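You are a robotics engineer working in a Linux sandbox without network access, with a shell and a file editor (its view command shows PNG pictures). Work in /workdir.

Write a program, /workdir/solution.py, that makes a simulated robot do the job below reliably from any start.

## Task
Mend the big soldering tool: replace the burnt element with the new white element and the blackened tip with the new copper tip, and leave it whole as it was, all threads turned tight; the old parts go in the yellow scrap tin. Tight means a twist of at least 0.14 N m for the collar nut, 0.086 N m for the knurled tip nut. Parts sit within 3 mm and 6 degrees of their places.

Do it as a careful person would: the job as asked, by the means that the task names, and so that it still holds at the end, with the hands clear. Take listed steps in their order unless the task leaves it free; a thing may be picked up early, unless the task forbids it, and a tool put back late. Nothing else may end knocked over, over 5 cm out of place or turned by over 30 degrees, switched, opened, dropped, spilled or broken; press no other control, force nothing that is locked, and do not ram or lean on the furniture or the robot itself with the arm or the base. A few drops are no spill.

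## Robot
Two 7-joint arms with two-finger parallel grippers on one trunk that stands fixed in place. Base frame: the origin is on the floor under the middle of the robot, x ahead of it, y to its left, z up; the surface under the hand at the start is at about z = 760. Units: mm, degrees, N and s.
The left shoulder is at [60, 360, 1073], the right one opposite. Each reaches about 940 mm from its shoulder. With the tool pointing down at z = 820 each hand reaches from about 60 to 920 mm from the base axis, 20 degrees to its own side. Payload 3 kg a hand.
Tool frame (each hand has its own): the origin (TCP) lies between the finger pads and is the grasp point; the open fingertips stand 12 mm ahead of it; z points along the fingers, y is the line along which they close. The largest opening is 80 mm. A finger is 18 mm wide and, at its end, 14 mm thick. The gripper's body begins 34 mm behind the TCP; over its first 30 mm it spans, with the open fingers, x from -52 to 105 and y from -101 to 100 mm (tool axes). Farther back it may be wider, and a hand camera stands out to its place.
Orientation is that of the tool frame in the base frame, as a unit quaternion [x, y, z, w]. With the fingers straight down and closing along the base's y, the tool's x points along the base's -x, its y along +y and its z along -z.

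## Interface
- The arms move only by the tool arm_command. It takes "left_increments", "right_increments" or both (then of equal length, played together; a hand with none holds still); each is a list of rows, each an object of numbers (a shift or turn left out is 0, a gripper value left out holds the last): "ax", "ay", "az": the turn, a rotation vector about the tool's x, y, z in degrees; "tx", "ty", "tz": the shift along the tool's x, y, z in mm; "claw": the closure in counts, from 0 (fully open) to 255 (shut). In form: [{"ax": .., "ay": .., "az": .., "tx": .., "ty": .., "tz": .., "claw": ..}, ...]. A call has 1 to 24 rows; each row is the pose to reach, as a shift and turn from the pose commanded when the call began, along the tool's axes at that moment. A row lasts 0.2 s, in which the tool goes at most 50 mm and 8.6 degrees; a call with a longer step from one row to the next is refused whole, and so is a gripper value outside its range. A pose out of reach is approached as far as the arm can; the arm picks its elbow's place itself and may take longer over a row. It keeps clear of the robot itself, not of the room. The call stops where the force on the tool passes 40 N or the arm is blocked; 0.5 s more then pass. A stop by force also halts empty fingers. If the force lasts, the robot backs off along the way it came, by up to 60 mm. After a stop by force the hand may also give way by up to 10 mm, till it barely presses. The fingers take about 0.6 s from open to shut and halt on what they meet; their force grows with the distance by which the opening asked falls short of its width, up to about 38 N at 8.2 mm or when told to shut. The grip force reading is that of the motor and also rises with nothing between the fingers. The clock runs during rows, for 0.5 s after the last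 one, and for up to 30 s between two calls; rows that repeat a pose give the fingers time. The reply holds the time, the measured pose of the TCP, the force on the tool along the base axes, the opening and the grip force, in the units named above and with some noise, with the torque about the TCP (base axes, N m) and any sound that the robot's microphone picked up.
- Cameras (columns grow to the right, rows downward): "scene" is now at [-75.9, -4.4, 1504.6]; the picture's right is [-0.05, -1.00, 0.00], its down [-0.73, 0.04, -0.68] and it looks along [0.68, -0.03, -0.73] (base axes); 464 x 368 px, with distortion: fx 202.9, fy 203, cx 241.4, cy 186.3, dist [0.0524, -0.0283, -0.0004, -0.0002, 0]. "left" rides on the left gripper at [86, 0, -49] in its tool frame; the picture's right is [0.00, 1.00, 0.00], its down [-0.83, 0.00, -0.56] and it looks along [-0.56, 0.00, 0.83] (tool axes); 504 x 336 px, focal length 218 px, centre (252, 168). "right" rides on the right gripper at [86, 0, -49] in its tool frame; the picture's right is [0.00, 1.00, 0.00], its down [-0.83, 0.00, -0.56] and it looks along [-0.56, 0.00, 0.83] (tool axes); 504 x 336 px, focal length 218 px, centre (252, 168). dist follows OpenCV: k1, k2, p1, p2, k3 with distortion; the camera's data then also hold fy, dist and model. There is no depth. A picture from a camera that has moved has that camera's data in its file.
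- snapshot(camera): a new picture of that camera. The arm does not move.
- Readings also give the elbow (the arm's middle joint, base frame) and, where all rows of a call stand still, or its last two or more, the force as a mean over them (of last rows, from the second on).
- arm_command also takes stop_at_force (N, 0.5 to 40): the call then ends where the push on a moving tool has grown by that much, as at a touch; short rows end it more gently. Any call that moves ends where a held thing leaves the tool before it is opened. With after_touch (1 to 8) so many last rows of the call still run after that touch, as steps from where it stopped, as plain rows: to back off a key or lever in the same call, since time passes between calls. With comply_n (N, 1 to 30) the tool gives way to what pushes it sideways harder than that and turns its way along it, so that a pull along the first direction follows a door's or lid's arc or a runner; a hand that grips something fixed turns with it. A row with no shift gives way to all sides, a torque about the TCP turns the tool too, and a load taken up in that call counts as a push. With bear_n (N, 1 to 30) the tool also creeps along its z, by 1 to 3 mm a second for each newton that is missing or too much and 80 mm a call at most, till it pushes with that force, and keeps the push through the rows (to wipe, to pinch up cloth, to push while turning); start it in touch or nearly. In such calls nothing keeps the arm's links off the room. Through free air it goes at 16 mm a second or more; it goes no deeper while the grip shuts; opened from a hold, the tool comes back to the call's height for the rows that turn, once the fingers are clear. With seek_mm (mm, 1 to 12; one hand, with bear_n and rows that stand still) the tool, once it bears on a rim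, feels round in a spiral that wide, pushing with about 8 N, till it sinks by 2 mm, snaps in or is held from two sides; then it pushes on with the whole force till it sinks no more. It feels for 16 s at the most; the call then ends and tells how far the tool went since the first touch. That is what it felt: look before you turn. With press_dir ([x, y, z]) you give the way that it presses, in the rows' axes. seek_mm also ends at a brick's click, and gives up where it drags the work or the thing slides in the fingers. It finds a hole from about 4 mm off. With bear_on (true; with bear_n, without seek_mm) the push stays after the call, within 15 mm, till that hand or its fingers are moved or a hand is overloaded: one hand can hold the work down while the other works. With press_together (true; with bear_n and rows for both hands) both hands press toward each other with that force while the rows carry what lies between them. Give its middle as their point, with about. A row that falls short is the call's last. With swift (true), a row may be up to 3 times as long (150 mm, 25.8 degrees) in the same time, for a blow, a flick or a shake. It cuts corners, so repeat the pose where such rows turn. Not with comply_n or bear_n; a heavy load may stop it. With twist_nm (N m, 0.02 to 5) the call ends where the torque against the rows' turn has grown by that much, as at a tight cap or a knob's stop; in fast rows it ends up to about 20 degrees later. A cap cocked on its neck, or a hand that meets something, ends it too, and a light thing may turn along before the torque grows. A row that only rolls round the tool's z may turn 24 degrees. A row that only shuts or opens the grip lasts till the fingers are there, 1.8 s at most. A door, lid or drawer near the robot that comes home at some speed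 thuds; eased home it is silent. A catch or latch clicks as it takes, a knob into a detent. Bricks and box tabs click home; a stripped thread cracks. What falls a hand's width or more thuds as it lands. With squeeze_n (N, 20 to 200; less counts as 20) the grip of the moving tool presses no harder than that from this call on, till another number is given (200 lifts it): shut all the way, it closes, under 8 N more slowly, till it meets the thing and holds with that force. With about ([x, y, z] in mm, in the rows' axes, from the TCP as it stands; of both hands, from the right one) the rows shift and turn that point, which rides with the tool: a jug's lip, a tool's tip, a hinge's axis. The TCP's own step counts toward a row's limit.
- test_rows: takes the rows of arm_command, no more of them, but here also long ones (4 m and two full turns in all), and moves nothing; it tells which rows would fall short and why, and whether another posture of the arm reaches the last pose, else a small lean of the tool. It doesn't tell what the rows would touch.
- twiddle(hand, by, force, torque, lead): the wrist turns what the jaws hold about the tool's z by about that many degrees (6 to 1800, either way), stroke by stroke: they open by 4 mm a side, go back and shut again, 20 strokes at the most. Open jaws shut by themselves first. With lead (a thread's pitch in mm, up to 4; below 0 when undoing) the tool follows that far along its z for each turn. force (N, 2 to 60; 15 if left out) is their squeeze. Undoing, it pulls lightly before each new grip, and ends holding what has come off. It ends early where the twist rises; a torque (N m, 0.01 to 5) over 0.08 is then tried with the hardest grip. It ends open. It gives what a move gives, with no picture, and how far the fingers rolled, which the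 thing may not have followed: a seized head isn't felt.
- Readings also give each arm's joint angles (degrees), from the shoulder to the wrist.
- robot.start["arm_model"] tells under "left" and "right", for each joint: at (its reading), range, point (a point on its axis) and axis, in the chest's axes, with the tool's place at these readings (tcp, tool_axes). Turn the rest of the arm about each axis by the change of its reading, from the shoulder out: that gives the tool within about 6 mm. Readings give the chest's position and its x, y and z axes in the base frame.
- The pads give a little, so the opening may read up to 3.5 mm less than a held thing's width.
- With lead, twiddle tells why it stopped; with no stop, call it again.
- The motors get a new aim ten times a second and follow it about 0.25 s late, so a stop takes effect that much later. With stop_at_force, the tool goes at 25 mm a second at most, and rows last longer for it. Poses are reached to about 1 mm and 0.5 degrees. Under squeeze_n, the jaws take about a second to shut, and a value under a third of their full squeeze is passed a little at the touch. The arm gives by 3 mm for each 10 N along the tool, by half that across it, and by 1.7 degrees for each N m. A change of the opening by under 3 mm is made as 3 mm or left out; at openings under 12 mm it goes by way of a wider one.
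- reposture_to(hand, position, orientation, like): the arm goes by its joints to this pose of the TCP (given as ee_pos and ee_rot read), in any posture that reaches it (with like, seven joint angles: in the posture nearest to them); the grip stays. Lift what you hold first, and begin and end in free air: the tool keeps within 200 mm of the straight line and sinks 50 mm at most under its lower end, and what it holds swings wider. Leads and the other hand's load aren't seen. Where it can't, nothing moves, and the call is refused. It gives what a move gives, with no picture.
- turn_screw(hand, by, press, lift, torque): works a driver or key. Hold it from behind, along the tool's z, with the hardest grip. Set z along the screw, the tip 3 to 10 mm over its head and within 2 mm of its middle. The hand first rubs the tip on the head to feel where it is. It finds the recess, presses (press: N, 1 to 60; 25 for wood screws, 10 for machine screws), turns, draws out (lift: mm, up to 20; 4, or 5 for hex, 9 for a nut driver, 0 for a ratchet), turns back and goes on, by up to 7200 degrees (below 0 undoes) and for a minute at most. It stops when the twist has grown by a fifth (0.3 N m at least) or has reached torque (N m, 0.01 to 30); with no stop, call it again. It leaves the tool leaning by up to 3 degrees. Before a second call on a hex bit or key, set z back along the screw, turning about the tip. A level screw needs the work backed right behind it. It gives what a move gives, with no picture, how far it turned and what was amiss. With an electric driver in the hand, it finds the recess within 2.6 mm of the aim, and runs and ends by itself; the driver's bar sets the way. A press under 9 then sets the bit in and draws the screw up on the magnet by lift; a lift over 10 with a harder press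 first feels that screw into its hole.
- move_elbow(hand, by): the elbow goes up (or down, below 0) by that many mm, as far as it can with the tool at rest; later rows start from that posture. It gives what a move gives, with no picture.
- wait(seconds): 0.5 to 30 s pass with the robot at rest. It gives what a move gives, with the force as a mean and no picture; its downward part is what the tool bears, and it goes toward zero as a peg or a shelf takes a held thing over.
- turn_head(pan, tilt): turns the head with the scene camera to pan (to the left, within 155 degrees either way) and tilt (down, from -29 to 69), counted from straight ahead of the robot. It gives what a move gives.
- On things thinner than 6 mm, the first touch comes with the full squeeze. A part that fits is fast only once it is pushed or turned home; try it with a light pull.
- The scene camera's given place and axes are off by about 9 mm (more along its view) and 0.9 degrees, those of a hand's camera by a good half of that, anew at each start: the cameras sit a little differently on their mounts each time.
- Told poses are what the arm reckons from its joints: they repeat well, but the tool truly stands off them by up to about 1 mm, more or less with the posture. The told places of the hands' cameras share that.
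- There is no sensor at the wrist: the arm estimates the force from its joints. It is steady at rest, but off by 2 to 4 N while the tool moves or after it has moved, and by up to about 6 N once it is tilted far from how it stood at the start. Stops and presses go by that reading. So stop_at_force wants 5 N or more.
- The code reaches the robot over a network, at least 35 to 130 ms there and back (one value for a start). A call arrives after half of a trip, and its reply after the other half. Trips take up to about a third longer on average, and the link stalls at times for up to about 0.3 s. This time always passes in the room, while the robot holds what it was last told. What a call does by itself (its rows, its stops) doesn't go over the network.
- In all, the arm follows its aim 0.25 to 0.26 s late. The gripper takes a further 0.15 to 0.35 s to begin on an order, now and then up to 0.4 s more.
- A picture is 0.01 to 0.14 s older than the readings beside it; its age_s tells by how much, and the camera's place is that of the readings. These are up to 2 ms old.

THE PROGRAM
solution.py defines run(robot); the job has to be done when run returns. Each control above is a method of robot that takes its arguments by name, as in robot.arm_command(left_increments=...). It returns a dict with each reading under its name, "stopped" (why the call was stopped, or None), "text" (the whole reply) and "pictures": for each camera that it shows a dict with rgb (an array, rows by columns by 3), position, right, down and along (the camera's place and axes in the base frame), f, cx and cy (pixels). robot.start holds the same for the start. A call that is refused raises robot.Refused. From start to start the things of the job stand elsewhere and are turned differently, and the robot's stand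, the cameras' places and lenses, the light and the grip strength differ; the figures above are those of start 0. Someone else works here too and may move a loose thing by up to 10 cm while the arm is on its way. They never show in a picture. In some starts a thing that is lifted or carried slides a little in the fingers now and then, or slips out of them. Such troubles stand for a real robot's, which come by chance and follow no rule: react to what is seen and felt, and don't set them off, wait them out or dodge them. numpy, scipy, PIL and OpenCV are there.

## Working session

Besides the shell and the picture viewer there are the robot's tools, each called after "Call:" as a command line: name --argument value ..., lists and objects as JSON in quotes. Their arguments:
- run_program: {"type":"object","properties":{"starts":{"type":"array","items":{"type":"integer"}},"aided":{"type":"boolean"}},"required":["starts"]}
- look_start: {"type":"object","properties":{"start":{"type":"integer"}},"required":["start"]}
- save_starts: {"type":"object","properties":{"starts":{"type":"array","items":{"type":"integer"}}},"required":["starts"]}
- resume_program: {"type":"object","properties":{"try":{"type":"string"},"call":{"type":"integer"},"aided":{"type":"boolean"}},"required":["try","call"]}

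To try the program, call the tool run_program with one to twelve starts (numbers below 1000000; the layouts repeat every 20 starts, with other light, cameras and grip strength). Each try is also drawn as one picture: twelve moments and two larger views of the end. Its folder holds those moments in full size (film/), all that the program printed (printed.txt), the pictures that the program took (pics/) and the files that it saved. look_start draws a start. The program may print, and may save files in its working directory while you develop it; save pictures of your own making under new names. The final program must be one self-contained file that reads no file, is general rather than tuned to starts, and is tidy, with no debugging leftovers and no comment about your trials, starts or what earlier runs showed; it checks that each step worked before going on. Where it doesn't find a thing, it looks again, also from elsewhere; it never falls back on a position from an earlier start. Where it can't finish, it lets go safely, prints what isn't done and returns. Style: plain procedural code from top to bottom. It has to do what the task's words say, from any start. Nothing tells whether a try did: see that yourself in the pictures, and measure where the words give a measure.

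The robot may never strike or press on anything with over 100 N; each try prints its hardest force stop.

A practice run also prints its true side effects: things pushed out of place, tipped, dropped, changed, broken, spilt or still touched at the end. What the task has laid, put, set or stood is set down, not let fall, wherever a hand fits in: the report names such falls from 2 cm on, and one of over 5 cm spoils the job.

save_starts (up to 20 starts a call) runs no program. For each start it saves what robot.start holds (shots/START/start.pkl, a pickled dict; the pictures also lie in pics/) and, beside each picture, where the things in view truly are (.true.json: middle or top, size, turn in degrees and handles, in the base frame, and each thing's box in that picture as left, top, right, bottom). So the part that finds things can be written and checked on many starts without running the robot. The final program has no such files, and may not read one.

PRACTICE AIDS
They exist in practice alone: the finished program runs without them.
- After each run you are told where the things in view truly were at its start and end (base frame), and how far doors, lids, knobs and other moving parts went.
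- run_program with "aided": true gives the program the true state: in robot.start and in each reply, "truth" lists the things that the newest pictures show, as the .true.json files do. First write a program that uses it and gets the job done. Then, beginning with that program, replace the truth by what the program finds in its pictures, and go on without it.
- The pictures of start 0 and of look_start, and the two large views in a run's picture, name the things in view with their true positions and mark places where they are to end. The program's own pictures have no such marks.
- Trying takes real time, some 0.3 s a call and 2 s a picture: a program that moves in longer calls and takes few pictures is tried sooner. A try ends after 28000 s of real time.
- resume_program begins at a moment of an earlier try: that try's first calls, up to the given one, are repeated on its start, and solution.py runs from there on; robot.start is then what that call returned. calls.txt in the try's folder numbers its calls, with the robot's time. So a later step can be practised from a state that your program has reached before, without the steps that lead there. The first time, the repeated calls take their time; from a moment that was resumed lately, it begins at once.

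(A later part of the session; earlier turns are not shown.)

```bash
cd /workdir; cat src/d_job.py
```

```text
# ---------------------------------------------------------------- the bench

# grip: TCP over the foot; width: of the part there; seat: its foot over the bench when built in;
# lead: how far it slides on or in; pull: the most that lifting it may take.
PARTS = {
    "tip nut": dict(shape="tip nut", grip=20.6, width=20.0, seat=172.0, lead=48, pull=9),
    "sleeve": dict(shape="sleeve", grip=16.0, width=11.0, seat=180.0, lead=40, pull=15),
    "old tip": dict(shape="tip", grip=36.0, width=8.0, seat=162.0, lead=16, pull=30),
    "barrel": dict(shape="barrel", grip=58.0, width=13.3, seat=116.0, lead=65, pull=12),
    "spacer": dict(shape="spacer", grip=23.5, width=27.4, seat=100.0, lead=56, pull=30),
    "old element": dict(shape="element", grip=55.0, width=8.0, seat=90.0, lead=10, pull=38),
    "new element": dict(shape="element", grip=55.0, width=8.0, seat=90.0, lead=10, pull=38),
    "new tip": dict(shape="tip", grip=36.0, width=8.0, seat=162.0, lead=16, pull=30),
}
TRAVEL = 260.0  # TCP over the bench at which every carried part clears the tool
RACK_HEIGHT = 18.0
COLLAR_FOOT = 91.0
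COLLAR_TRAVEL = 7.0  # from tight to free
NUT_FOOT = 168.0
SURE_MATCH = 0.22
# Offsets tried in turn where a part catches: along the pads, across them.
NUDGES = [(1, 0), (-1, 0), (0, 1), (0, -1), (2.2, 0), (-2.2, 0), (1.2, 1.2), (-1.2, -1.2), (1.2, -1.2), (-1.2, 1.2),
          (3.5, 0), (-3.5, 0)]
# Spots beside the stand for the parts that go back: towards the leaflet, away from the rack.
SPOTS = [(-60, 130), (-25, 110), (45, 140), (-85, 70), (-15, 165), (-65, 175), (30, 185), (-90, 105)]


def above(point, height):
    return level(point, S["table"] + height)


def on_tool(height):
    return above(S["axis"], height)


def photo(camera="right"):
    reply = S["robot"].snapshot(camera=camera)
    dbg_snap(reply, camera)  #DBG
    return prepared(reply["pictures"][camera], S["mount"] if camera == "right" else np.zeros(6))


def look(point, yaw, tilt=0.0, **options):
    """A picture from that pose, taken at rest."""
    poses = line(point, yaw, tilt)
    why = follow(poses + poses[-1:] * 2, **options)
    if why:
        raise GiveUp(f"a move was stopped: {why}")
    return photo()


def visible_shape(name):
    """The outline of a standing part, less what the rack hides."""
    shape = SHAPES[PARTS[name]["shape"]]
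    if name.startswith("new"):
        return [(radius, max(height, RACK_HEIGHT - 2)) for radius, height in shape[1:]]
    return shape


def clearance(point, yaw, tilt=0.0, opening=30.0, apart_from=None):
    """The least gap between the hand at that pose and what stands on the bench."""
    body = [(x, y, z) for z in (-34, -64, -100) for x in (-32, 0, 32) for y in range(-100, 101, 10)]
    body += [(x, y, z) for z in (-34, -64) for x in (-52, 50, 70, 90, 105) for y in (-30, 0, 30)]
    body += [(x, side * (opening / 2 + out), z) for x in (-9, 9) for side in (-1, 1)
             for out, z in ((0, 12), (14, 12), (18, -10), (35, -30))]
    body = point + np.array(body) @ attitude(yaw, tilt).T
    height = body[:, 2] - S["table"]
    posts = [(S["axis"], 22, 130), (S["axis"], 50, 35)]
    for name, foot in [(name, on_tool(PARTS[name]["seat"])) for name in S["built in"]] + list(S["places"].items()):
        radius, length = np.max(SHAPES[PARTS[name]["shape"]], axis=0)
        if name != apart_from:
            posts.append((foot, radius, foot[2] - S["table"] + length))
    gaps = [np.maximum(np.linalg.norm((body - foot)[:, :2], axis=1) - radius, height - top) for foot, radius, top in posts]
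    gaps.append(S["leaflet"] + np.minimum(height * S["lean"], 55) - (body - S["axis"]) @ heading(S["ahead"]))
    return float(np.min(gaps))


def wrist_can(yaw):
    return -90 <= yaw - S["radial"] <= 180


def free_yaw(point, opening, name):
    """The turn of the hand that leaves most room for gripping at a point."""
    yaws = [S["usual yaw"] + turn for turn in range(-180, 181, 15) if wrist_can(S["usual yaw"] + turn)]
    yaw = max(yaws, key=lambda y: min(clearance(point, y, 0, opening, name), 12) - 0.03 * abs(y - S["usual yaw"]))
    if clearance(point, yaw, 0, opening, name) < 2:
        raise GiveUp(f"there is no room for the hand at the {name}")
    return yaw


def rise():
    """Straight up to travel height, fingers down."""
    go(above(S["aim"], max(TRAVEL, S["aim"][2] - S["table"])))
    go(S["aim"], S["yaw"], 0)


# ---------------------------------------------------------------- finding the things

def park_left_arm():
    reply = S["reply"]
    way = np.array([400.0, 400.0, 1200.0]) - reply["left_ee_pos"]
    way = Rotation.from_quat(reply["left_ee_rot"]).inv().apply(way)
    count = min(24, math.ceil(np.linalg.norm(way) / 40))
    rows = [dict(zip(("tx", "ty", "tz"), map(float, way * (k + 1) / count))) for k in range(count)]
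    note(S["robot"].arm_command(left_increments=rows))


def find_tool_roughly():
    for pan in (None, 0, -30, 30):
        if pan is not None:
            go(level(S["aim"] + [-40, -60, 0], 1200))
            note(S["robot"].turn_head(pan=pan, tilt=45))
        foot, clarity = spot_tool(photo("scene"), S["table"])
        if clarity > 0.5:
            return foot
    raise GiveUp("the soldering tool is not to be seen")


def survey():
    """Find the tool, calibrate the hand camera over it, and find what lies around."""
    S["built in"] = {name for name in PARTS if not name.startswith("new")}
    park_left_arm()
    middle = find_tool_roughly()
    S["radial"] = radial = bearing(middle - RIGHT_SHOULDER)
    go(above(middle, 360), radial - 60, 0, opening=80)
    aside = 60 * heading(radial + 30)
    poses = [(0, 350, -60, 0), (1, 300, -60, 0), (-1, 300, -60, 0), (0, 295, -60, 20), (0, 295, -60, -20)]
    poses += [(0, 285, turn, 0) for turn in (-85, -30, 30, 90, 150)]
    views = [look(above(middle + step * aside, height), radial + turn, tilt) for step, height, turn, tilt in poses]
    S["mount"], points = calibrate(views)
    views = [prepared(view, S["mount"]) for view in views]
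    points = points[np.linalg.norm((points - middle)[:, :2], axis=1) < 420]
    S["table"] = table_height(points)

    foot, match = locate(views[-5:], SHAPES["tool"], above(middle, COLLAR_FOOT), 75)
    if match < SURE_MATCH:
        raise GiveUp("the hand camera does not find the soldering tool")
    S["axis"] = foot
    S["radial"] = radial = bearing(foot - RIGHT_SHOULDER)
    close = look_round_tool(242)
    S["axis"], match = locate(close, SHAPES["tool"], foot, 3)
    S["nut height"] = height_of(close, NUT_ON_TOOL, on_tool(NUT_FOOT))[0]

    spot, normal, count = leaning_plane(points, S["table"])
    S["ahead"] = bearing(-normal)
    S["leaflet"] = (spot - on_tool(0)) @ normal / (heading(S["ahead"]) @ normal)
    S["lean"] = normal[2] / np.linalg.norm(normal[:2])
    S["places"]["new tip"] = spot_copper(views, on_tool(0))
    S["places"]["new element"], element_match = locate(views, visible_shape("new element"), S["places"]["new tip"], 60,
                                                       avoid=[S["places"]["new tip"]])
    S["rack side"] = np.sign((S["places"]["new tip"] - S["axis"]) @ heading(S["ahead"] + 90))
    S["usual yaw"] = S["ahead"] + 35 * S["rack side"]
    S["tin"], _, tin_match = spot_tin(views, on_tool(0))
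    log("SURVEY", S["mount"], "table %.1f" % S["table"], "axis", S["axis"], "%.2f" % match, "nut", S["nut height"], "ahead %.1f leaflet %.1f" % (S["ahead"], S["leaflet"]), count, S["places"], "%.2f" % element_match, S["tin"], "%.2f" % tin_match, len(points))  #DBG


def look_round_tool(height):
    go(on_tool(TRAVEL), S["yaw"], 0)
    return [look(on_tool(height), S["radial"] + turn) for turn in (160, 70, -20)]


def search(name, around):
    """Look over the bench from above for a standing part that is not where it was."""
    rise()
    others = [foot for other, foot in S["places"].items() if other != name] + [S["axis"]]
    for centre, reach in ((around, 75), (around, 150), (S["axis"], 270)):
        views = [look(above(centre, TRAVEL), S["radial"] + turn) for turn in (-60, 30, 120)]
        foot, match = locate(views, visible_shape(name), above(centre, 0), reach, avoid=others)
        log("SEARCH", name, foot, "%.2f" % match)  #DBG
        if match > SURE_MATCH:
            return foot
    raise GiveUp(f"the {name} is not to be found standing on the bench")


def crosswise_pose(foot, yaw, opening, name):
    """The lowest pose over a part from which the hand can look across its gripping turn and swing back."""
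    for height in (112, 140, 170, 200, 230):
        for turn in (90, -90, 70, -70):
            sweep = [clearance(above(foot, height), yaw + turn * share, 0, opening, name) for share in np.linspace(0, 1, 7)]
            if wrist_can(yaw + turn) and min(sweep) > 10:
                return above(foot, height), yaw + turn
    return above(foot, TRAVEL), yaw + (90 if wrist_can(yaw + 90) else -90)


def find_again(name, opening):
    """Measure from two sides where a part stands. The hand ends over it, turned for the grip."""
    part, shape, foot = PARTS[name], visible_shape(name), S["places"][name]
    for _ in range(4):
        yaw = free_yaw(foot + part["grip"] * UP, opening, name)
        point, across = crosswise_pose(foot, yaw, opening, name)
        rise()
        go(above(foot, TRAVEL), across, 0, opening=opening)
        views = [look(point, across)]
        seen, match = locate(views, shape, foot, 8)
        log("HIGH", name, seen - foot, "%.2f" % match, point[2], across, yaw)  #DBG
        if match > SURE_MATCH - 0.04:
            go(point, yaw, 0)
            views.append(look(level(seen, foot[2] + shape[-1][1] + 36), yaw))
            seen, match = locate(views, shape, level(seen, foot[2]), 4)
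            log("CLOSE", name, seen, seen - foot, "%.2f" % match, dbg_true(name, seen))  #DBG
            if match > SURE_MATCH:
                S["places"][name] = seen
                return seen, yaw
        foot = search(name, foot)
    raise GiveUp(f"the {name} is not to be found")


# ---------------------------------------------------------------- handling parts

def hand_for(foot, yaw):
    """Where the TCP must be for the held part to stand at foot."""
    return foot - attitude(yaw) @ S["held foot"]


def held_foot():
    return S["pos"] + S["rot"] @ S["held foot"]


def take(name):
    """Grip a part and lift it to travel height. False if it is held fast."""
    part = PARTS[name]
    opening = part["width"] + 16
    if name in S["places"]:
        foot, yaw = find_again(name, opening)
    else:
        foot, yaw = on_tool(part["seat"]), S["usual yaw"]
        if np.linalg.norm((S["aim"] - foot)[:2]) > 5:
            rise()
        go(level(foot, max(S["aim"][2], foot[2] + part["grip"] + 30)), opening=opening)
        go(S["aim"], yaw, 0)
    point = foot + part["grip"] * UP
    settle(point + 22 * UP, yaw)
    blocked = move(point, yaw, 0, step=5, stop_at_force=8)
    if blocked or abs(jaws(0) - part["width"]) > 2.2:
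        log("MISSED", name, blocked, S["width"])  #DBG
        jaws(opening)
        S["places"].setdefault(name, on_tool(0))
        raise Dropped
    S["holding"] = name
    S["held foot"] = S["rot"].T @ (foot - S["pos"]) * [1, 0, 1]
    dbg_held("grip")  #DBG
    start = S["aim"]
    if move(start + 6 * UP, step=1, stop_at_force=part["pull"]) or move(start + 40 * UP, step=4, stop_at_force=part["pull"]):
        go(start)
        jaws(opening)
        return False
    go(above(start, TRAVEL), step=25)
    S["places"].pop(name, None)
    S["built in"].discard(name)
    return True


def check_hold():
    """See how the part really sits in the fingers."""
    name = S["holding"]
    shape = HANGING_BARREL if name == "barrel" else SHAPES[PARTS[name]["shape"]]
    view = look(S["aim"], S["yaw"])
    seen, match = locate([view], shape, held_foot(), 4, height_slack=3)
    log("HOLD", name, S["rot"].T @ (seen - held_foot()), "%.2f" % match)  #DBG
    dbg_held("look")  #DBG
    return view


def lower(foot, yaw, lead):
    """Bring the held part down by touch. Gives how far it stopped above foot."""
    point = hand_for(foot, yaw)
    go(level(point, S["aim"][2]), yaw, 0)
    go(point + (lead + 20) * UP)
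    adopt_measured()
    settle(point + (lead + 8) * UP, yaw)
    if not move(point + 3 * UP, step=1.25, stop_at_force=6):
        move(point - 6 * UP, step=1, stop_at_force=5)
    dbg_held("down %.1f" % (S["pos"][2] - point[2]))  #DBG
    return S["pos"][2] - point[2]


def release():
    jaws(S["width"] + 16)


def park(name):
    """Stand the held part on a free spot beside the stand."""
    for forward, aside in SPOTS[len(S["parked"]):] + SPOTS[:len(S["parked"])]:
        foot = on_tool(0) + forward * heading(S["ahead"]) - aside * S["rack side"] * heading(S["ahead"] + 90)
        if min(np.linalg.norm((foot - other)[:2]) for other in S["places"].values()) < 36:
            continue
        yaw = free_yaw(foot + PARTS[name]["grip"] * UP, S["width"] + 16, name)
        go(above(foot, TRAVEL), yaw, 0)
        tin, _, match = spot_tin([check_hold()], foot, 130)
        if match > 0.4 and np.linalg.norm(tin - foot) < 110:
            continue
        if abs(lower(foot, yaw, 26 if name == "barrel" else 0)) < 4.5:
            S["places"][name] = above(held_foot(), 0)
            S["parked"].append(name)
            release()
            rise()
            return
        rise()
    raise GiveUp(f"there is no free spot for the {name}")


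def feel_in(name, yaw):
    """Lower the held part onto its seat, feeling for the way where it catches. Tells whether it got there."""
    foot = on_tool(PARTS[name]["seat"])
    high = lower(foot, yaw, PARTS[name]["lead"])
    for forward, aside in NUDGES:
        if high < 3:
            return True
        log("CAUGHT", name, "%.1f" % high)  #DBG
        if PARTS[name]["lead"] > 30 and name != "barrel":
            send([{}, {}], (S["aim"], S["aim_rot"], yaw, 0), bear_n=8, seek_mm=3)
            adopt_measured()
        if held_foot()[2] - foot[2] > high - 3:
            point = hand_for(foot + forward * heading(yaw) + aside * heading(yaw + 90), yaw)
            go(S["aim"] + 5 * UP, step=2.5)
            settle(level(point, S["aim"][2]), yaw)
        move(level(S["aim"], hand_for(foot, yaw)[2] - 6), step=1, stop_at_force=5)
        high = held_foot()[2] - foot[2]
        dbg_held("again %.1f" % high)  #DBG
    return high < 3


def build_in(name):
    """Put the held part in its place on the tool."""
    part = PARTS[name]
    yaw = S["usual yaw"]
    foot = on_tool(part["seat"])
    go(on_tool(TRAVEL), yaw, 0)
    check_hold()
    if not feel_in(name, yaw):
        raise GiveUp(f"the {name} does not go into its place")
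    if name == "new element":
        move(S["aim"] - 10 * UP, step=0.6, stop_at_force=26)
        dbg_held("pushed")  #DBG
        go(S["aim"] + 5 * UP, step=2)
    release()
    S["built in"].add(name)
    view = look(on_tool(part["seat"] + SHAPES[part["shape"]][-1][1] + 45), yaw)
    log("BUILT", name, "%.1f %.2f" % tuple(np.array(height_of([view], SHAPES[part["shape"]], foot)) - [foot[2], 0]), dbg_true(name, foot))  #DBG


def tin_approach(tin, tin_yaw, length):
    """A leaning pose of the hand from which a rod tips over along the tin, and that the arm can take."""
    choices = []
    for turn in (0, 10, -10, 20, -20, 30, -30):
        for yaw in tin_yaw + turn + 180 * np.arange(-2, 3):
            for tilt in (-30, -20):
                point = tin + 4 * UP - 25 * heading(yaw) - length * attitude(yaw, tilt)[:, 2]
                gap = clearance(point, yaw, tilt)
                if wrist_can(yaw) and gap > 6:
                    choices.append((min(gap, 25) - 0.2 * abs(turn) - 0.5 * (tilt + 30), point, yaw, tilt))
    for _, point, yaw, tilt in sorted(choices, key=lambda choice: -choice[0]):
        route = [(above(point, TRAVEL), (S["yaw"] + yaw) / 2, 0), (above(point, TRAVEL), yaw, 0),
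                 (above(point, 130), yaw, tilt), (point, yaw, tilt)]
        if "fall short" not in S["robot"].test_rows(right_increments=rows_for(route))["text"]:
            return point, yaw, tilt
    raise GiveUp("the scrap tin cannot be reached")


def find_tin():
    rise()
    for centre, turns, reach in ((S["tin"], (0,), 130), (S["axis"], (-60, 30, 120), 300)):
        views = [look(above(centre, TRAVEL), S["usual yaw"] + turn if len(turns) == 1 else S["radial"] + turn) for turn in turns]
        tin, yaw, match = spot_tin(views, above(centre, 0), reach)
        log("TIN", tin, yaw, "%.2f" % match)  #DBG
        if match > 0.45:
            S["tin"] = tin
            return tin, yaw, views[0]
    raise GiveUp("the scrap tin is not to be seen")


def scrap(name):
    """Lay the held rod into the tin."""
    for _ in range(4):
        tin, tin_yaw, _ = find_tin()
        point, yaw, tilt = tin_approach(tin, tin_yaw, S["held foot"][2])
        go(above(point, TRAVEL), yaw, 0)
        view = look(above(point, 130), yaw, tilt)
        seen, seen_yaw, match = spot_tin([view], tin, 130)
        log("TIN2", seen - tin, seen_yaw, "%.2f" % match, yaw, tilt)  #DBG
        if match > 0.45 and np.linalg.norm(seen - tin) < 14 and abs(wrap(seen_yaw - tin_yaw, 180)) < 15:
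            point = point + seen - tin
            if not move(point + 12 * UP, step=5, stop_at_force=6):
                move(point - 8 * UP, step=1, stop_at_force=5)
            log("TIN3", S["pos"] - point, spot_tin([photo()], seen, 130), seen)  #DBG
            if S["pos"][2] - point[2] < 14:
                break
        go(above(S["aim"], 130))
        go(above(S["aim"], TRAVEL), yaw, 0)
    else:
        raise GiveUp("the way into the scrap tin is blocked")
    jaws(30)
    go(S["aim"] - 20 * S["aim_rot"][:, 2] + 30 * UP)
    view = look(above(point, 130), yaw, tilt)
    go(above(point, TRAVEL), yaw, 0)


def transfer(name, deliver, loosen=None):
    """Take a part and deliver it; after a slip, find it and begin again."""
    for _ in range(7):
        try:
            if take(name):
                deliver(name)
                return
        except Dropped:
            if S["holding"]:
                log("DROPPED", name, S["pos"], dbg_true(name, S["pos"]))  #DBG
                S["holding"] = None
                adopt_measured()
                if np.linalg.norm((S["pos"] - S["axis"])[:2]) > 12:
                    S["places"][name] = above(S["pos"] + S["rot"] @ S["held foot"], 0)
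            rise()
        if loosen and name not in S["places"]:
            loosen()
    raise GiveUp(f"the {name} could not be moved")


# ---------------------------------------------------------------- the threads

def turn_nut(way, presses, height):
    """Half turns of the tip nut, way 1 undoing; pressing on it keeps the barrel from spinning along."""
    yaw = S["radial"] + 70 - 90 * way
    if np.linalg.norm((S["aim"] - S["axis"])[:2]) > 5:
        rise()
    go(on_tool(max(S["aim"][2] - S["table"], 215)), opening=32)
    go(S["aim"], yaw, 0)
    for press in presses:
        settle(on_tool(height + PARTS["tip nut"]["grip"]), yaw)
        if abs(jaws(0) - PARTS["tip nut"]["width"]) > 2.2:
            raise GiveUp("the tip nut is not on the tool")
        roll(180 * way, bear_n=press)
        jaws(32)
        height = min(max(height + 0.5 * way, NUT_FOOT), PARTS["tip nut"]["seat"])
        go(above(S["aim"], height + PARTS["tip nut"]["grip"] + 1))
        roll(-180 * way)


def at_collar(yaw, lift):
    return on_tool(COLLAR_FOOT + 27 + lift) - 3 * heading(yaw), yaw, 45.0


def collar_sector():
    """The headings between which the leaning hand swings clear of rack and leaflet."""
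    low = S["radial"] + 58
    return low, min(low + 90, S["ahead"] + 205)


def swing(begin_yaw, end_yaw, begin_lift, end_lift, **options):
    count = max(1, math.ceil(abs(end_yaw - begin_yaw) / 7))
    shares = np.arange(1, count + 1) / count
    return follow([at_collar(begin_yaw + (end_yaw - begin_yaw) * k, begin_lift + (end_lift - begin_lift) * k)
                   for k in shares], **options)


def collar_height(yaw):
    """Look at the collar from the side. Gives its foot's height over the bench."""
    point, _, tilt = at_collar(yaw, 0)
    view = look(point - 70 * attitude(yaw, tilt)[:, 2], yaw, tilt, opening=58)
    height, match = height_of([view], COLLAR_ON_TOOL, on_tool(COLLAR_FOOT), 12)
    log("COLLAR", "%.1f %.2f" % (height - S["table"], match), dbg_true("collar", on_tool(COLLAR_FOOT)))  #DBG
    return height - S["table"]


def enter_collar(yaw):
    """Come at the collar from the side. Gives its height."""
    point, _, tilt = at_collar(yaw, 0)
    rise()
    go(on_tool(TRAVEL + 10), yaw, 0)
    go(above(point - 70 * attitude(yaw, tilt)[:, 2], TRAVEL - 10), yaw, tilt, opening=58)
    return collar_height(yaw)


def close_in(yaw, lift):
    point, _, tilt = at_collar(yaw, lift)
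    go(point - 20 * attitude(yaw, tilt)[:, 2])
    adopt_measured()
    go(point, yaw, tilt, step=5, stop_at_force=12)


def grip_collar():
    if abs(jaws(0) - 39) > 3:
        raise GiveUp("the collar nut is not between the fingers")


def back_off_collar():
    jaws(58)
    go(S["aim"] - 70 * S["aim_rot"][:, 2])


def leave_collar():
    go(above(S["aim"], TRAVEL - 10))
    go(on_tool(TRAVEL + 10), S["yaw"], 0)


def undo_collar():
    """Unscrew the collar until a light pull lifts it."""
    low, high = collar_sector()
    height = enter_collar(low)
    S.setdefault("collar height", height)
    lift = min(max(height - S["collar height"], 0), COLLAR_TRAVEL)
    close_in(low, lift)
    turned = 0
    while True:
        grip_collar()
        turned += high - low
        raised = min(COLLAR_TRAVEL, lift + (high - low) / 180)
        swing(low, high, lift, raised)
        lift = raised
        if lift >= COLLAR_TRAVEL:
            if not move(S["aim"] + 4 * UP, step=1, stop_at_force=8):
                move(S["aim"] - 4 * UP, step=1, stop_at_force=6)
                break
            move(*at_collar(high, lift))
        if turned > 2600:
            raise GiveUp("the collar nut does not come free")
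        jaws(54)
        swing(high, low, lift, lift)
    log("UNDONE", turned)  #DBG
    back_off_collar()
    leave_collar()


def tighten_collar():
    """Screw the collar down until it resists two grips in a row, and see that it is as low as it was."""
    low, high = collar_sector()
    height = enter_collar(high)
    for _ in range(3):
        lift = min(max(height - S["collar height"], 0), COLLAR_TRAVEL)
        to_go, resisted = 180 * lift + 360, 0
        close_in(high, lift)
        while to_go > 0 and resisted < 2:
            grip_collar()
            lowered = max(0, lift - (high - low) / 180)
            resisted = resisted + 1 if swing(high, low, lift, lowered, twist_nm=0.6) else 0
            to_go -= high - S["yaw"]
            lift = max(0, lift - (high - S["yaw"]) / 180)
            log("TIGHTEN", to_go, resisted, S["reply"]["right_moment"], dbg_true("collar", on_tool(COLLAR_FOOT)))  #DBG
            jaws(54)
            swing(S["yaw"], high, lift, lift)
        back_off_collar()
        height = collar_height(high)
        if height < S["collar height"] + 1.2:
            leave_collar()
            return
    raise GiveUp("the collar nut does not go down its thread")


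def tighten_nut():
    """Screw the tip nut down, tighten it against the pressed barrel, and see that it is as low as it was."""
    strokes, height = 10, PARTS["tip nut"]["seat"]
    for _ in range(3):
        turn_nut(-1, [8] * strokes + [20, 20], height)
        seen, match = height_of(look_round_tool(242), NUT_ON_TOOL, on_tool(NUT_FOOT))
        log("NUT", "%.1f %.2f" % (seen - S["nut height"], match), dbg_true("tip nut", on_tool(NUT_FOOT)))  #DBG
        if seen < S["nut height"] + 1.0:
            return
        strokes, height = math.ceil(2 * (seen - S["nut height"])) + 1, NUT_FOOT + seen - S["nut height"]
    raise GiveUp("the tip nut does not go down its thread")


# ---------------------------------------------------------------- the job

def remove_nut():
    turn_nut(1, [25] + [10] * 8, NUT_FOOT)
    transfer("tip nut", park, lambda: turn_nut(1, [30, 15, 10], NUT_FOOT + 2))


def let_go():
    """Set down what the hand holds and take the hand clear."""
    try:
        if S["holding"]:
            rise()
            park(S["holding"])
        if S["tilt"] > 30:
            back_off_collar()
        elif S["width"] < 60:
            release()
        rise()
    except (GiveUp, Dropped, S["robot"].Refused) as trouble:
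        print(f"The hand could not be cleared: {trouble}")


def run(robot):
    begin(robot)
    steps = [
        ("find the tool and the parts", survey),
        ("take off the tip nut", remove_nut),
        ("take off the sleeve", lambda: transfer("sleeve", park)),
        ("scrap the blackened tip", lambda: transfer("old tip", scrap)),
        ("undo the collar nut", undo_collar),
        ("lift off barrel, shield and collar", lambda: transfer("barrel", park, undo_collar)),
        ("take off the spacer", lambda: transfer("spacer", park)),
        ("scrap the burnt element", lambda: transfer("old element", scrap)),
        ("fit the white element", lambda: transfer("new element", build_in)),
        ("put back the spacer", lambda: transfer("spacer", build_in)),
        ("put back barrel, shield and collar", lambda: transfer("barrel", build_in)),
        ("tighten the collar nut", tighten_collar),
        ("fit the copper tip", lambda: transfer("new tip", build_in)),
        ("put back the sleeve", lambda: transfer("sleeve", build_in)),
        ("put back the tip nut", lambda: transfer("tip nut", build_in)),
        ("tighten the tip nut", tighten_nut),
    ]
    for done, (title, step) in enumerate(steps):
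        log("STEP", title)  #DBG
        try:
            step()
        except (GiveUp, robot.Refused) as trouble:
            log("GIVEUP", trouble)  #DBG
            let_go()
            print(f"Stopped because {trouble}. Not done: " + "; ".join(title for title, _ in steps[done:]) + ".")
            return
    go(on_tool(TRAVEL + 80))
    print("The soldering tool is mended and the old parts are in the scrap tin.")
```

```bash
cd /workdir; cat src/b_vision.py src/c_find.py
```

```text
# ---------------------------------------------------------------- seeing

# Outlines as (radius, height): from the foot, over the top, to the rim of the bore.
TIN_SIZE = (120.0, 75.0, 22.0)
SHAPES = {
    "tip nut": [(10.2, 0), (10.2, 13.5), (9.8, 14), (9.8, 17), (6.1, 17)],
    "sleeve": [(6.8, 0), (6.8, 1.2), (5.6, 1.2), (5.6, 18), (4.3, 18)],
    "tip": [(4, 0), (4, 16), (6.8, 16), (6.8, 18), (4.1, 18), (4.1, 38), (0.5, 58)],
    "barrel": [(20, 0), (20, 31), (12.3, 32), (12.3, 34), (6.8, 34), (6.8, 62), (5, 62)],
    "spacer": [(14, 0), (14, 16), (4.5, 16)],
    "element": [(7, 0), (7, 20), (4.2, 20), (4.2, 66)],
    "tool": [(20, 0), (20, 31), (12.3, 32), (12.3, 59), (6.8, 59), (6.8, 77), (10.2, 77), (10.2, 90.5), (9.8, 94),
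             (5.6, 94), (5.6, 107), (4.1, 107), (4.1, 109), (0.5, 129)],
}
HANGING_BARREL = [(20, -25), (20, 6), (12.3, 7), (12.3, 34), (6.8, 34), (6.8, 62), (5, 62)]
COLLAR_ON_TOOL = [(20, 0), (20, 31), (12.3, 32)]
NUT_ON_TOOL = [(10.2, 0), (10.2, 13.5), (9.8, 14), (9.8, 17), (5.8, 17)]


def placed(view, mount):
    """The camera's place and axes, corrected for how it sits on its mount."""
    told = Rotation.from_matrix([view["right"], view["down"], view["along"]]).as_matrix()
    return np.array(view["position"]) + mount[:3] @ told, Rotation.from_rotvec(mount[3:], degrees=True).as_matrix() @ told


def prepared(picture, mount):
    view = dict(picture)
    view["eye"], view["axes"] = placed(view, mount)
    shade = cv2.GaussianBlur(np.log(view["rgb"].astype(np.float32) + 40), (0, 0), 0.7)
    view["slope"] = [np.gradient(shade, axis=axis) for axis in (1, 0)]
    return view


def project(view, points):
    local = (points - view["eye"]) @ view["axes"].T
    flat = local[..., :2] / np.maximum(local[..., 2:], 1.0)
    if "dist" in view:
        square = np.minimum((flat ** 2).sum(-1, keepdims=True), 3.0)
        flat = flat * (1 + view["dist"][0] * square + view["dist"][1] * square ** 2)
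    return (flat * view["f"] + [view["cx"] - 0.5, view["cy"] - 0.5]).astype(np.float32)


def sample(image, pixels, outside=0.0):
    return cv2.remap(image, pixels, None, cv2.INTER_LINEAR, borderValue=(outside,) * 4)


def outline(shape, foot, axis, eye):
    """Points and tangents of the edges that a turned part shows to an eye."""
    shape = np.array(shape, float)
    rise = (eye - foot) @ axis
    front = eye - foot - rise * axis
    reach = np.linalg.norm(front)
    frame = np.array([front / reach, np.cross(axis, front / reach), axis])
    points, tangents = [], []
    for radius, height in shape[shape[:, 0] > 2]:
        angle = np.linspace(0, 2 * np.pi, int(16 + 2 * radius), endpoint=False)
        points.append(np.c_[radius * np.cos(angle), radius * np.sin(angle), np.full(len(angle), height)])
        tangents.append(np.c_[-np.sin(angle), np.cos(angle), 0 * angle])
    for (r0, h0), (r1, h1) in zip(shape, shape[1:]):
        if h1 - h0 > 3:
            slant = (r1 - r0) / (h1 - h0)
            cosine = np.clip((r0 + slant * (rise - h0)) / reach, -1, 1)
            for sine in np.array([1, -1]) * math.sqrt(1 - cosine ** 2):
                way = np.array([slant * cosine, slant * sine, 1.0])
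                steps = np.arange(0.7, h1 - h0, 1.4)[:, None]
                points.append([r0 * cosine, r0 * sine, h0] + steps * way)
                tangents.append(way + 0 * steps)
    points, tangents = np.vstack(points), np.vstack(tangents)
    sight = [reach, 0, rise] - points
    ray = points[:, None] + np.arange(0.7, 110, 0.7)[:, None] * (sight / np.linalg.norm(sight, axis=1)[:, None])[:, None]
    girth = np.interp(ray[..., 2], shape[:, 1] + 1e-6 * np.arange(len(shape)), shape[:, 0], left=0, right=0)
    seen = ~(np.hypot(ray[..., 0], ray[..., 1]) < girth - 0.25).any(1)
    return foot + points[seen] @ frame, tangents[seen] @ frame


def edge_match(view, edges, shifts):
    """For each shift of the edges, how well the picture shows them: 0 not at all, 1 throughout."""
    points, tangents = edges
    along = project(view, points + tangents) - project(view, points)
    along /= np.linalg.norm(along, axis=1)[:, None] + 1e-9
    pixels = project(view, points + shifts[:, None])
    dx, dy = (sample(slope, pixels) for slope in view["slope"])
    across = np.linalg.norm(dx * along[:, 1:] - dy * along[:, :1], axis=2)
    lengthwise = np.linalg.norm(dx * along[:, :1] + dy * along[:, 1:], axis=2)
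    return ((across - lengthwise) / (across + lengthwise + 0.1)).mean(1)


def grid(reach, step):
    steps = np.arange(-round(reach / step), round(reach / step) + 1) * step
    return np.array([(x, y, 0.0) for x in steps for y in steps])


def locate(views, shape, foot, reach=6.0, height_slack=1.0, axis=UP, avoid=()):
    """The foot of a part within reach of a guess, and how well it matches."""
    cells = grid(reach - 15, 30.0) if reach > 20 else np.zeros((1, 3))
    shifts = grid(16.5, 1.5) if reach > 20 else grid(reach, 0.8)
    found = []
    for cell in foot + cells:
        match = np.mean([edge_match(view, outline(shape, cell, axis, view["eye"]), shifts) for view in views], 0)
        for place in avoid:
            match[np.linalg.norm((cell + shifts - place)[:, :2], axis=1) < 12] = -1
        found.append((match.max(), cell + shifts[match.argmax()]))
    results = []
    for _, start in sorted(found, key=lambda entry: -entry[0])[:3]:
        edges = [outline(shape, start, axis, view["eye"]) for view in views]
        shift = np.zeros(3)
        for step in (1.0, 0.7, 0.5, 0.3, 0.2, 0.1):
            trials = shift + step * (np.indices((5, 5, 5)).reshape(3, -1).T - 2)
            match = np.mean([edge_match(view, edge, trials) for view, edge in zip(views, edges)], 0)
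            best = (match - 0.004 * (trials[:, 2] / height_slack) ** 2).argmax()
            shift = trials[best]
        results.append((start + shift, float(match[best])))
    return max(results, key=lambda result: result[1])


def height_of(views, shape, foot, reach=6.0):
    """The height of the foot of a part that stands on a known axis, and how well it matches."""
    shifts = np.arange(-reach, reach, 0.1)[:, None] * UP
    match = np.mean([edge_match(view, outline(shape, foot, UP, view["eye"]), shifts) for view in views], 0)
    return foot[2] + shifts[match.argmax(), 2], float(match.max())


def feature_tracks(views):
    """Rows of (track, view, column, row) for the spots that several pictures share."""
    spots = []
    for view in views:
        grey = cv2.cvtColor(view["rgb"], cv2.COLOR_RGB2GRAY)
        above_fingers = np.zeros_like(grey)
        above_fingers[:int(0.7 * len(grey))] = 255
        finder = cv2.SIFT_create(1200, contrastThreshold=0.02, enable_precise_upscale=True)
        keys, looks = finder.detectAndCompute(grey, above_fingers)
        pixels = np.array([key.pt for key in keys])
        spots.append((pixels, np.sqrt(looks / looks.sum(1, keepdims=True)), *sight_lines(view, pixels, np.zeros(6))))
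    tracks, owner = [], {}
    for i, j in zip(*np.triu_indices(len(views), 1)):
        (_, looks_i, eye_i, rays_i), (_, looks_j, eye_j, rays_j) = spots[i], spots[j]
        normal = np.cross(eye_j - eye_i, rays_i)
        off_plane = np.abs(normal @ rays_j.T) / (np.linalg.norm(normal, axis=1)[:, None] + 1e-9)
        likeness = looks_i @ looks_j.T * (off_plane < 0.08)
        partner = likeness.argmax(1)
        second, first = np.sqrt(np.maximum(2 - 2 * np.partition(likeness, -2, axis=1)[:, -2:], 0)).T
        mutual = likeness.argmax(0)[partner] == np.arange(len(partner))
        for a in np.flatnonzero(mutual & (first < 0.75 * second) & (first < 0.4)):
            track = owner.get((i, a)) or owner.get((j, partner[a]))
            if track is None:
                track = {}
                tracks.append(track)
            track.setdefault(i, a)
            track.setdefault(j, partner[a])
            owner[i, a] = owner[j, partner[a]] = track
    return np.array([(n, i, *spots[i][0][a]) for n, track in enumerate(tracks) for i, a in track.items()])


def sight_lines(view, pixels, mount):
    eye, axes = placed(view, mount)
    rays = np.c_[(pixels + 0.5 - [view["cx"], view["cy"]]) / view["f"], np.ones(len(pixels))] @ axes
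    return eye, rays / np.linalg.norm(rays, axis=1)[:, None]


def triangulate(views, tracks, mount):
    """Each row's point in the room, its distance from the eye and its error in pixels."""
    number = tracks[:, 0].astype(int)
    eyes, rays = np.zeros((2, len(tracks), 3))
    for i, view in enumerate(views):
        rows = tracks[:, 1] == i
        eyes[rows], rays[rows] = sight_lines(view, tracks[rows, 2:], mount)
    across = np.eye(3) - rays[:, :, None] * rays[:, None, :]
    matrix, target = np.zeros((number.max() + 1, 3, 3)) + 1e-9 * np.eye(3), np.zeros((number.max() + 1, 3, 1))
    np.add.at(matrix, number, across)
    np.add.at(target, number, across @ eyes[:, :, None])
    points = np.linalg.solve(matrix, target)[number, :, 0]
    distance = np.linalg.norm(points - eyes, axis=1)
    return points, distance, ((points - eyes) / distance[:, None] - rays) * views[0]["f"]


def calibrate(views):
    """The hand camera's offset on its mount (mm, degrees) and the points that it was found from."""
    tracks, mount = feature_tracks(views), np.zeros(6)
    usual = np.array([5, 5, 8, 0.5, 0.5, 0.5])
    for gate in (8.0, 2.5, 1.2):
        _, distance, error = triangulate(views, tracks, mount)
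        wrong = (np.linalg.norm(error, axis=1) > gate) | (distance < 110) | (distance > 900)
        good = tracks[~np.isin(tracks[:, 0], tracks[wrong, 0])]
        mount = optimize.least_squares(lambda m: np.r_[triangulate(views, good, m)[2].ravel(), 0.3 * m / usual],
                                       mount, loss="soft_l1", f_scale=gate / 5, x_scale=usual).x
    return mount, np.unique(triangulate(views, good, mount)[0], axis=0)


def yellowness(view):
    red, green, blue = np.moveaxis(np.log(view["rgb"].astype(np.float32) + 12), 2, 0)
    yellow = np.minimum(red, green) - blue
    return yellow - np.median(yellow)


def spot_tool(view, table):
    """Where on the bench a dark column with a brass nut stands on light ground, and how clearly."""
    feet = grid(600, 6.0) + [600, 0, table]
    feet = feet.reshape(201, 201, 3)
    side = np.cross(UP, feet - view["eye"])
    side /= np.linalg.norm(side, axis=2, keepdims=True)
    light = cv2.GaussianBlur(np.log(view["rgb"].astype(np.float32).mean(2) + 12), (0, 0), 0.7)
    yellow = cv2.GaussianBlur(yellowness(view), (0, 0), 0.7)

    def at(image, aside, height):
        return sample(image, project(view, feet + aside * side + height * UP), np.nan)

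    brass = at(yellow, 0, 177) - np.maximum.reduce([at(yellow, -22, 177), at(yellow, 22, 177), at(yellow, 0, 120)])
    collar = (at(light, -34, 110) + at(light, 34, 110)) / 2 - np.maximum(at(light, -8, 110), at(light, 8, 110))
    stand = np.maximum(at(light, -75, 0), at(light, 75, 0)) - np.maximum(at(light, -22, 10), at(light, 22, 10))
    clarity = np.nan_to_num(np.minimum.reduce([2 * brass, collar, stand]), nan=-1.0)
    return feet.reshape(-1, 3)[clarity.argmax()], float(clarity.max())


def spot_tin(views, around, reach=260.0):
    """The middle and heading of the yellow tin, and how well it matches."""
    step = 2.0
    side = 2 * round(reach / step) + 1
    places = (grid(reach, step) + around + 0.75 * TIN_SIZE[2] * UP).reshape(side, side, 3)
    votes = np.zeros((side, side), np.float32)
    for view in views:
        yellow = np.clip((yellowness(view) - 0.33) * 8, -1, 1)
        yellow[int(0.72 * len(yellow)):] = 0
        votes += sample(yellow, project(view, places)) / len(views)
    offsets = grid(86, step).reshape(87, 87, 3)
    best = (-1.0, None, None)
    for yaw in range(0, 180, 4):
        beyond = np.maximum(np.abs(offsets @ heading(yaw)) - TIN_SIZE[0] / 2,
                            np.abs(offsets @ heading(yaw + 90)) - TIN_SIZE[1] / 2)
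        inside, margin = beyond < 0, (beyond > 0) & (beyond < 14)
        match = cv2.filter2D(votes, -1, inside / inside.sum() - 0.5 * margin / margin.sum(),
                             borderType=cv2.BORDER_CONSTANT) / 1.5
        if match.max() > best[0]:
            best = (float(match.max()), places.reshape(-1, 3)[match.argmax()], yaw)
    return level(best[1], around[2]), best[2], best[0]


def spot_copper(views, around):
    """The place on the bench where most pictures show an upright copper-red rod."""
    feet = (grid(300, 2.0) + around).reshape(301, 301, 3)
    votes = []
    for view in views:
        red, green, _ = np.moveaxis(np.log(view["rgb"].astype(np.float32) + 30), 2, 0)
        redness = cv2.GaussianBlur(red - green, (0, 0), 0.8)
        votes.append(np.min([sample(redness, project(view, feet + height * UP)) for height in (24, 32, 40)], 0))
    return feet.reshape(-1, 3)[np.mean(votes, 0).argmax()]


def table_height(points):
    heights = np.sort(points[np.abs(points[:, 2] - TABLE_GUESS) < 80, 2])
    near = np.abs(heights[:, None] - heights) < 3
    return float(np.median(heights[near[near.sum(1).argmax()]]))


def leaning_plane(points, table):
    """The leaflet: a point of it and its normal, which points up and towards the work."""
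    points = points[points[:, 2] > table + 15]
    corners = points[np.random.default_rng(0).integers(len(points), size=(3, 1500))]
    normals = np.cross(corners[1] - corners[0], corners[2] - corners[0])
    normals /= np.linalg.norm(normals, axis=1)[:, None] + 1e-9
    near = np.abs(normals @ points.T - (normals * corners[0]).sum(1)[:, None]) < 3
    leaning = (np.abs(normals[:, 2]) > 0.2) & (np.abs(normals[:, 2]) < 0.9)
    sheet = points[near[(near.sum(1) * leaning).argmax()]]
    normal = np.linalg.svd(sheet - sheet.mean(0), full_matrices=False)[2][2]
    return sheet.mean(0), normal * np.sign(normal[2]), len(sheet)
```

```bash
cd /workdir; cat dev/kin.py dev/k2.py dev/exp2.py dev/sounds.py dev/short.py dev/final.py; ls runs | tail -30
```

```text
import numpy as np,pickle,math
from scipy.spatial.transform import Rotation as Rot
np.set_printoptions(precision=1,suppress=True,linewidth=200)
def rod(a,t):
    K=np.array([[0,-a[2],a[1]],[a[2],0,-a[0]],[-a[1],a[0],0]]);return np.eye(3)+math.sin(t)*K+(1-math.cos(t))*K@K
class Arm:
    def __init__(s,m,chest):
        s.at=np.array(m['at']);s.rng=np.array(m['range']);s.pt=np.array(m['point'])+chest;s.ax=np.array(m['axis']);s.ax/=np.linalg.norm(s.ax,axis=1)[:,None]
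        s.tcp=np.array(m['tcp'])+chest;s.R=np.array(m['tool_axes']).T
    def fk(s,q):
        R=np.eye(3);t=np.zeros(3);P=[];A=[]
        for i in range(7):
            P.append(R@s.pt[i]+t);A.append(R@s.ax[i])
            Q=rod(s.ax[i],math.radians(q[i]-s.at[i]));t=R@(s.pt[i]-Q@s.pt[i])+t;R=R@Q
        return R@s.tcp+t,R@s.R,np.array(P),np.array(A)
    def ik(s,p,R,q,w=0.0,n=60,ref=None):
        q=np.array(q,float);mid=s.rng.mean(1);half=(s.rng[:,1]-s.rng[:,0])/2
        for it in range(n):
            x,X,P,A=s.fk(q)
            e=np.r_[(p-x)/300,Rot.from_matrix(R@X.T).as_rotvec()]
            J=np.vstack([np.cross(A,x-P).T/300,A.T])
            Ji=J.T@np.linalg.inv(J@J.T+1e-3*np.eye(6))
            g=-w*((q-mid)/half)**5 if ref is None else -w*np.radians(q-ref)
            d=Ji@e+(np.eye(7)-Ji@J)@g*(it<n-8)
            d*=min(1,.4/max(1e-9,np.abs(d).max()))
            q=np.clip(q+np.degrees(d),s.rng[:,0],s.rng[:,1])
        return q,np.linalg.norm(e)
def down(yaw,tilt=0):
    return Rot.from_euler('z',yaw,degrees=True).as_matrix()@Rot.from_euler('y',-tilt,degrees=True).as_matrix()@np.diag([-1.,1,-1])
d=pickle.load(open('/workdir/shots/2/start.pkl','rb'))
ARM={h:Arm(d['arm_model'][h],np.array(d['chest position'])) for h in('left','right')}
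import sys; sys.path.insert(0,'dev')
from kin import *
A=ARM['right']
for T,u in (((450,-50),0),((450,-150),0),((636,-141),-45),((530,-35),-45),((530,-177),-45),((495,-71),-45)):
    phi=math.degrees(math.atan2(T[1]+360,T[0]-60))
    print(T,u,'phi',round(phi))
    for sgn in (1,-1):
        q=A.at.copy()
        p=np.array([*T,950.]); y0=phi+sgn*90
        for y in np.linspace(0,y0,6): q,e=A.ik(p,down(y),q,w=.1,ref=A.at)
        for t in (15,30,45): q,e=A.ik(p,down(y0,t),q,w=.1,ref=A.at)
        p[2]=880; q0,e=A.ik(p,down(y0,45),q,w=.1,ref=A.at)
        for d in (-20,20):
            q=q0.copy()
            for k in range(0 if d<0 else 1,4):
                y=y0+d*k
                q,e=A.ik(p,down(y,45),q,w=.0)
                print('   yaw %4d rel phi %4d wrist rel u %4d'%(y,y-phi,(y+180-u+180)%360-180),q,'%.3f'%e,A.fk(q)[2][3])

def run(robot):
    begin(robot); dbg_truth(robot.start)
    park_left_arm()
    if 'collar nut' not in _T: photo('scene')
    S['axis']=np.array(_T['collar nut']['centre']); S['table']=760; S['radial']=bearing(S['axis']-RIGHT_SHOULDER)
    y=S['radial']+20
    go(on_tool(300),y,0,opening=32)
    settle(on_tool(210),y); go(on_tool(189),step=5)
    def heard(): return ''.join(l.split(':',1)[1].strip() for l in S['reply']['text'].split('\n') if 'heard' in l) or '.'
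    jaws(0); print('grip',heard())
    h=S['aim'].copy()
    for rep in range(2):
      for dz in (0,3,-6):
        go(h+dz*UP,step=1); o=[heard(),'|']
        for r in (1,2,3.5):
            for k in range(12):
                follow([(h+dz*UP+r*heading(120*k+30*j),y,0) for j in range(1,5)]); o.append(heard())
            o.append('|')
        print('dz',dz,*o)
      go(h,step=1); o=[heard(),'|']
      for k in range(4):
        go(h+5*UP,step=2.5); o.append(heard()); go(h-12*UP,step=3); o.append(heard())
      go(h,step=1); o+=[heard(),'|']
      for k in range(4):
        roll(-60); o.append(heard()); roll(60); o.append(heard())
      print('vert, roll',*o)
    jaws(32); print(heard())
    go(on_tool(260))
import sys,re,glob
for d in sorted(sum([glob.glob('/workdir/runs/%s*'%a) for a in sys.argv[1:]],[])):
    print(d[-11:]); c=''; el={}
    for l in open(d+'/log.txt'):
        if re.match(r'\d',l): c=l
        if 'heard' in l:
            m=re.match(r'(\d+) (\S+) p (\S+).* F (\S+) M (\S+) w (\S+)',c)
            print('   ',l.split(':')[1].strip(),*m.groups(), c.split(' g ')[1].split()[1:], el)
        for m in re.finditer(r'(white|burnt)\S*:(\S+)',l): el[m[1]]=m[2]
import sys,re
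for l in open(sys.argv[1]):
    m=re.match(r'(\d+) (\S+) p (\S+) (\S+) (\S+) e (\S+) er (\S+) F (\S+) M (\S+) w (\S+) g (\S+)(.*)',l)
    if m: print(m[1],m[3],'e',m[6],'F',m[8],'M',m[9],'w',m[10],m[12])
    elif l.startswith('      T'):
        k=[x for x in l.split() if x.startswith(tuple(sys.argv[2:]))]
        if k: print('     ',*k)
    else: print(l.rstrip()[:70])
import sys,re,glob,numpy as np
def wrap(a): return (a+180)%360-180
for d in sorted(sum([glob.glob('/workdir/runs/%s_*'%a) for a in sys.argv[1:]],[])):
    F={};L={}
    for l in open(d+'/log.txt'):
        if l.startswith('      T '):
            for m in re.finditer(r'(\S+):(-?\d+),(-?\d+),(-?\d+)-(-?\d+)/(-?\d+)/(-?\d+)',l):
                v=tuple(map(int,m.groups()[1:])); F.setdefault(m[1],v); L[m[1]]=v
    print(d[-11:],'collar',wrap(L['collar'][4]-F['collar'][4]),'nut',wrap(L['knurled'][4]-L['barrel'][4]-F['knurled'][4]+F['barrel'][4]), {k:(L[k][2],L[k][5]) for k in('collar','knurled','barrel','sleeve','copper','shield','spacer','white') if k in L}, open(d+'/printed.txt').read()[:30].strip())
021_start3
021_start4
021_start5
021_start7
022_start0
022_start1
022_start13
022_start2
022_start26
022_start3
022_start39
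022_start8
023_start3
024_start21
024_start22
025_start40
025_start43
025_start44
025_start45
025_start46
025_start47
025_start48
025_start52
026_start48
027_start48
028_start43
028_start48
029_start43
029_start48
030_start48
```

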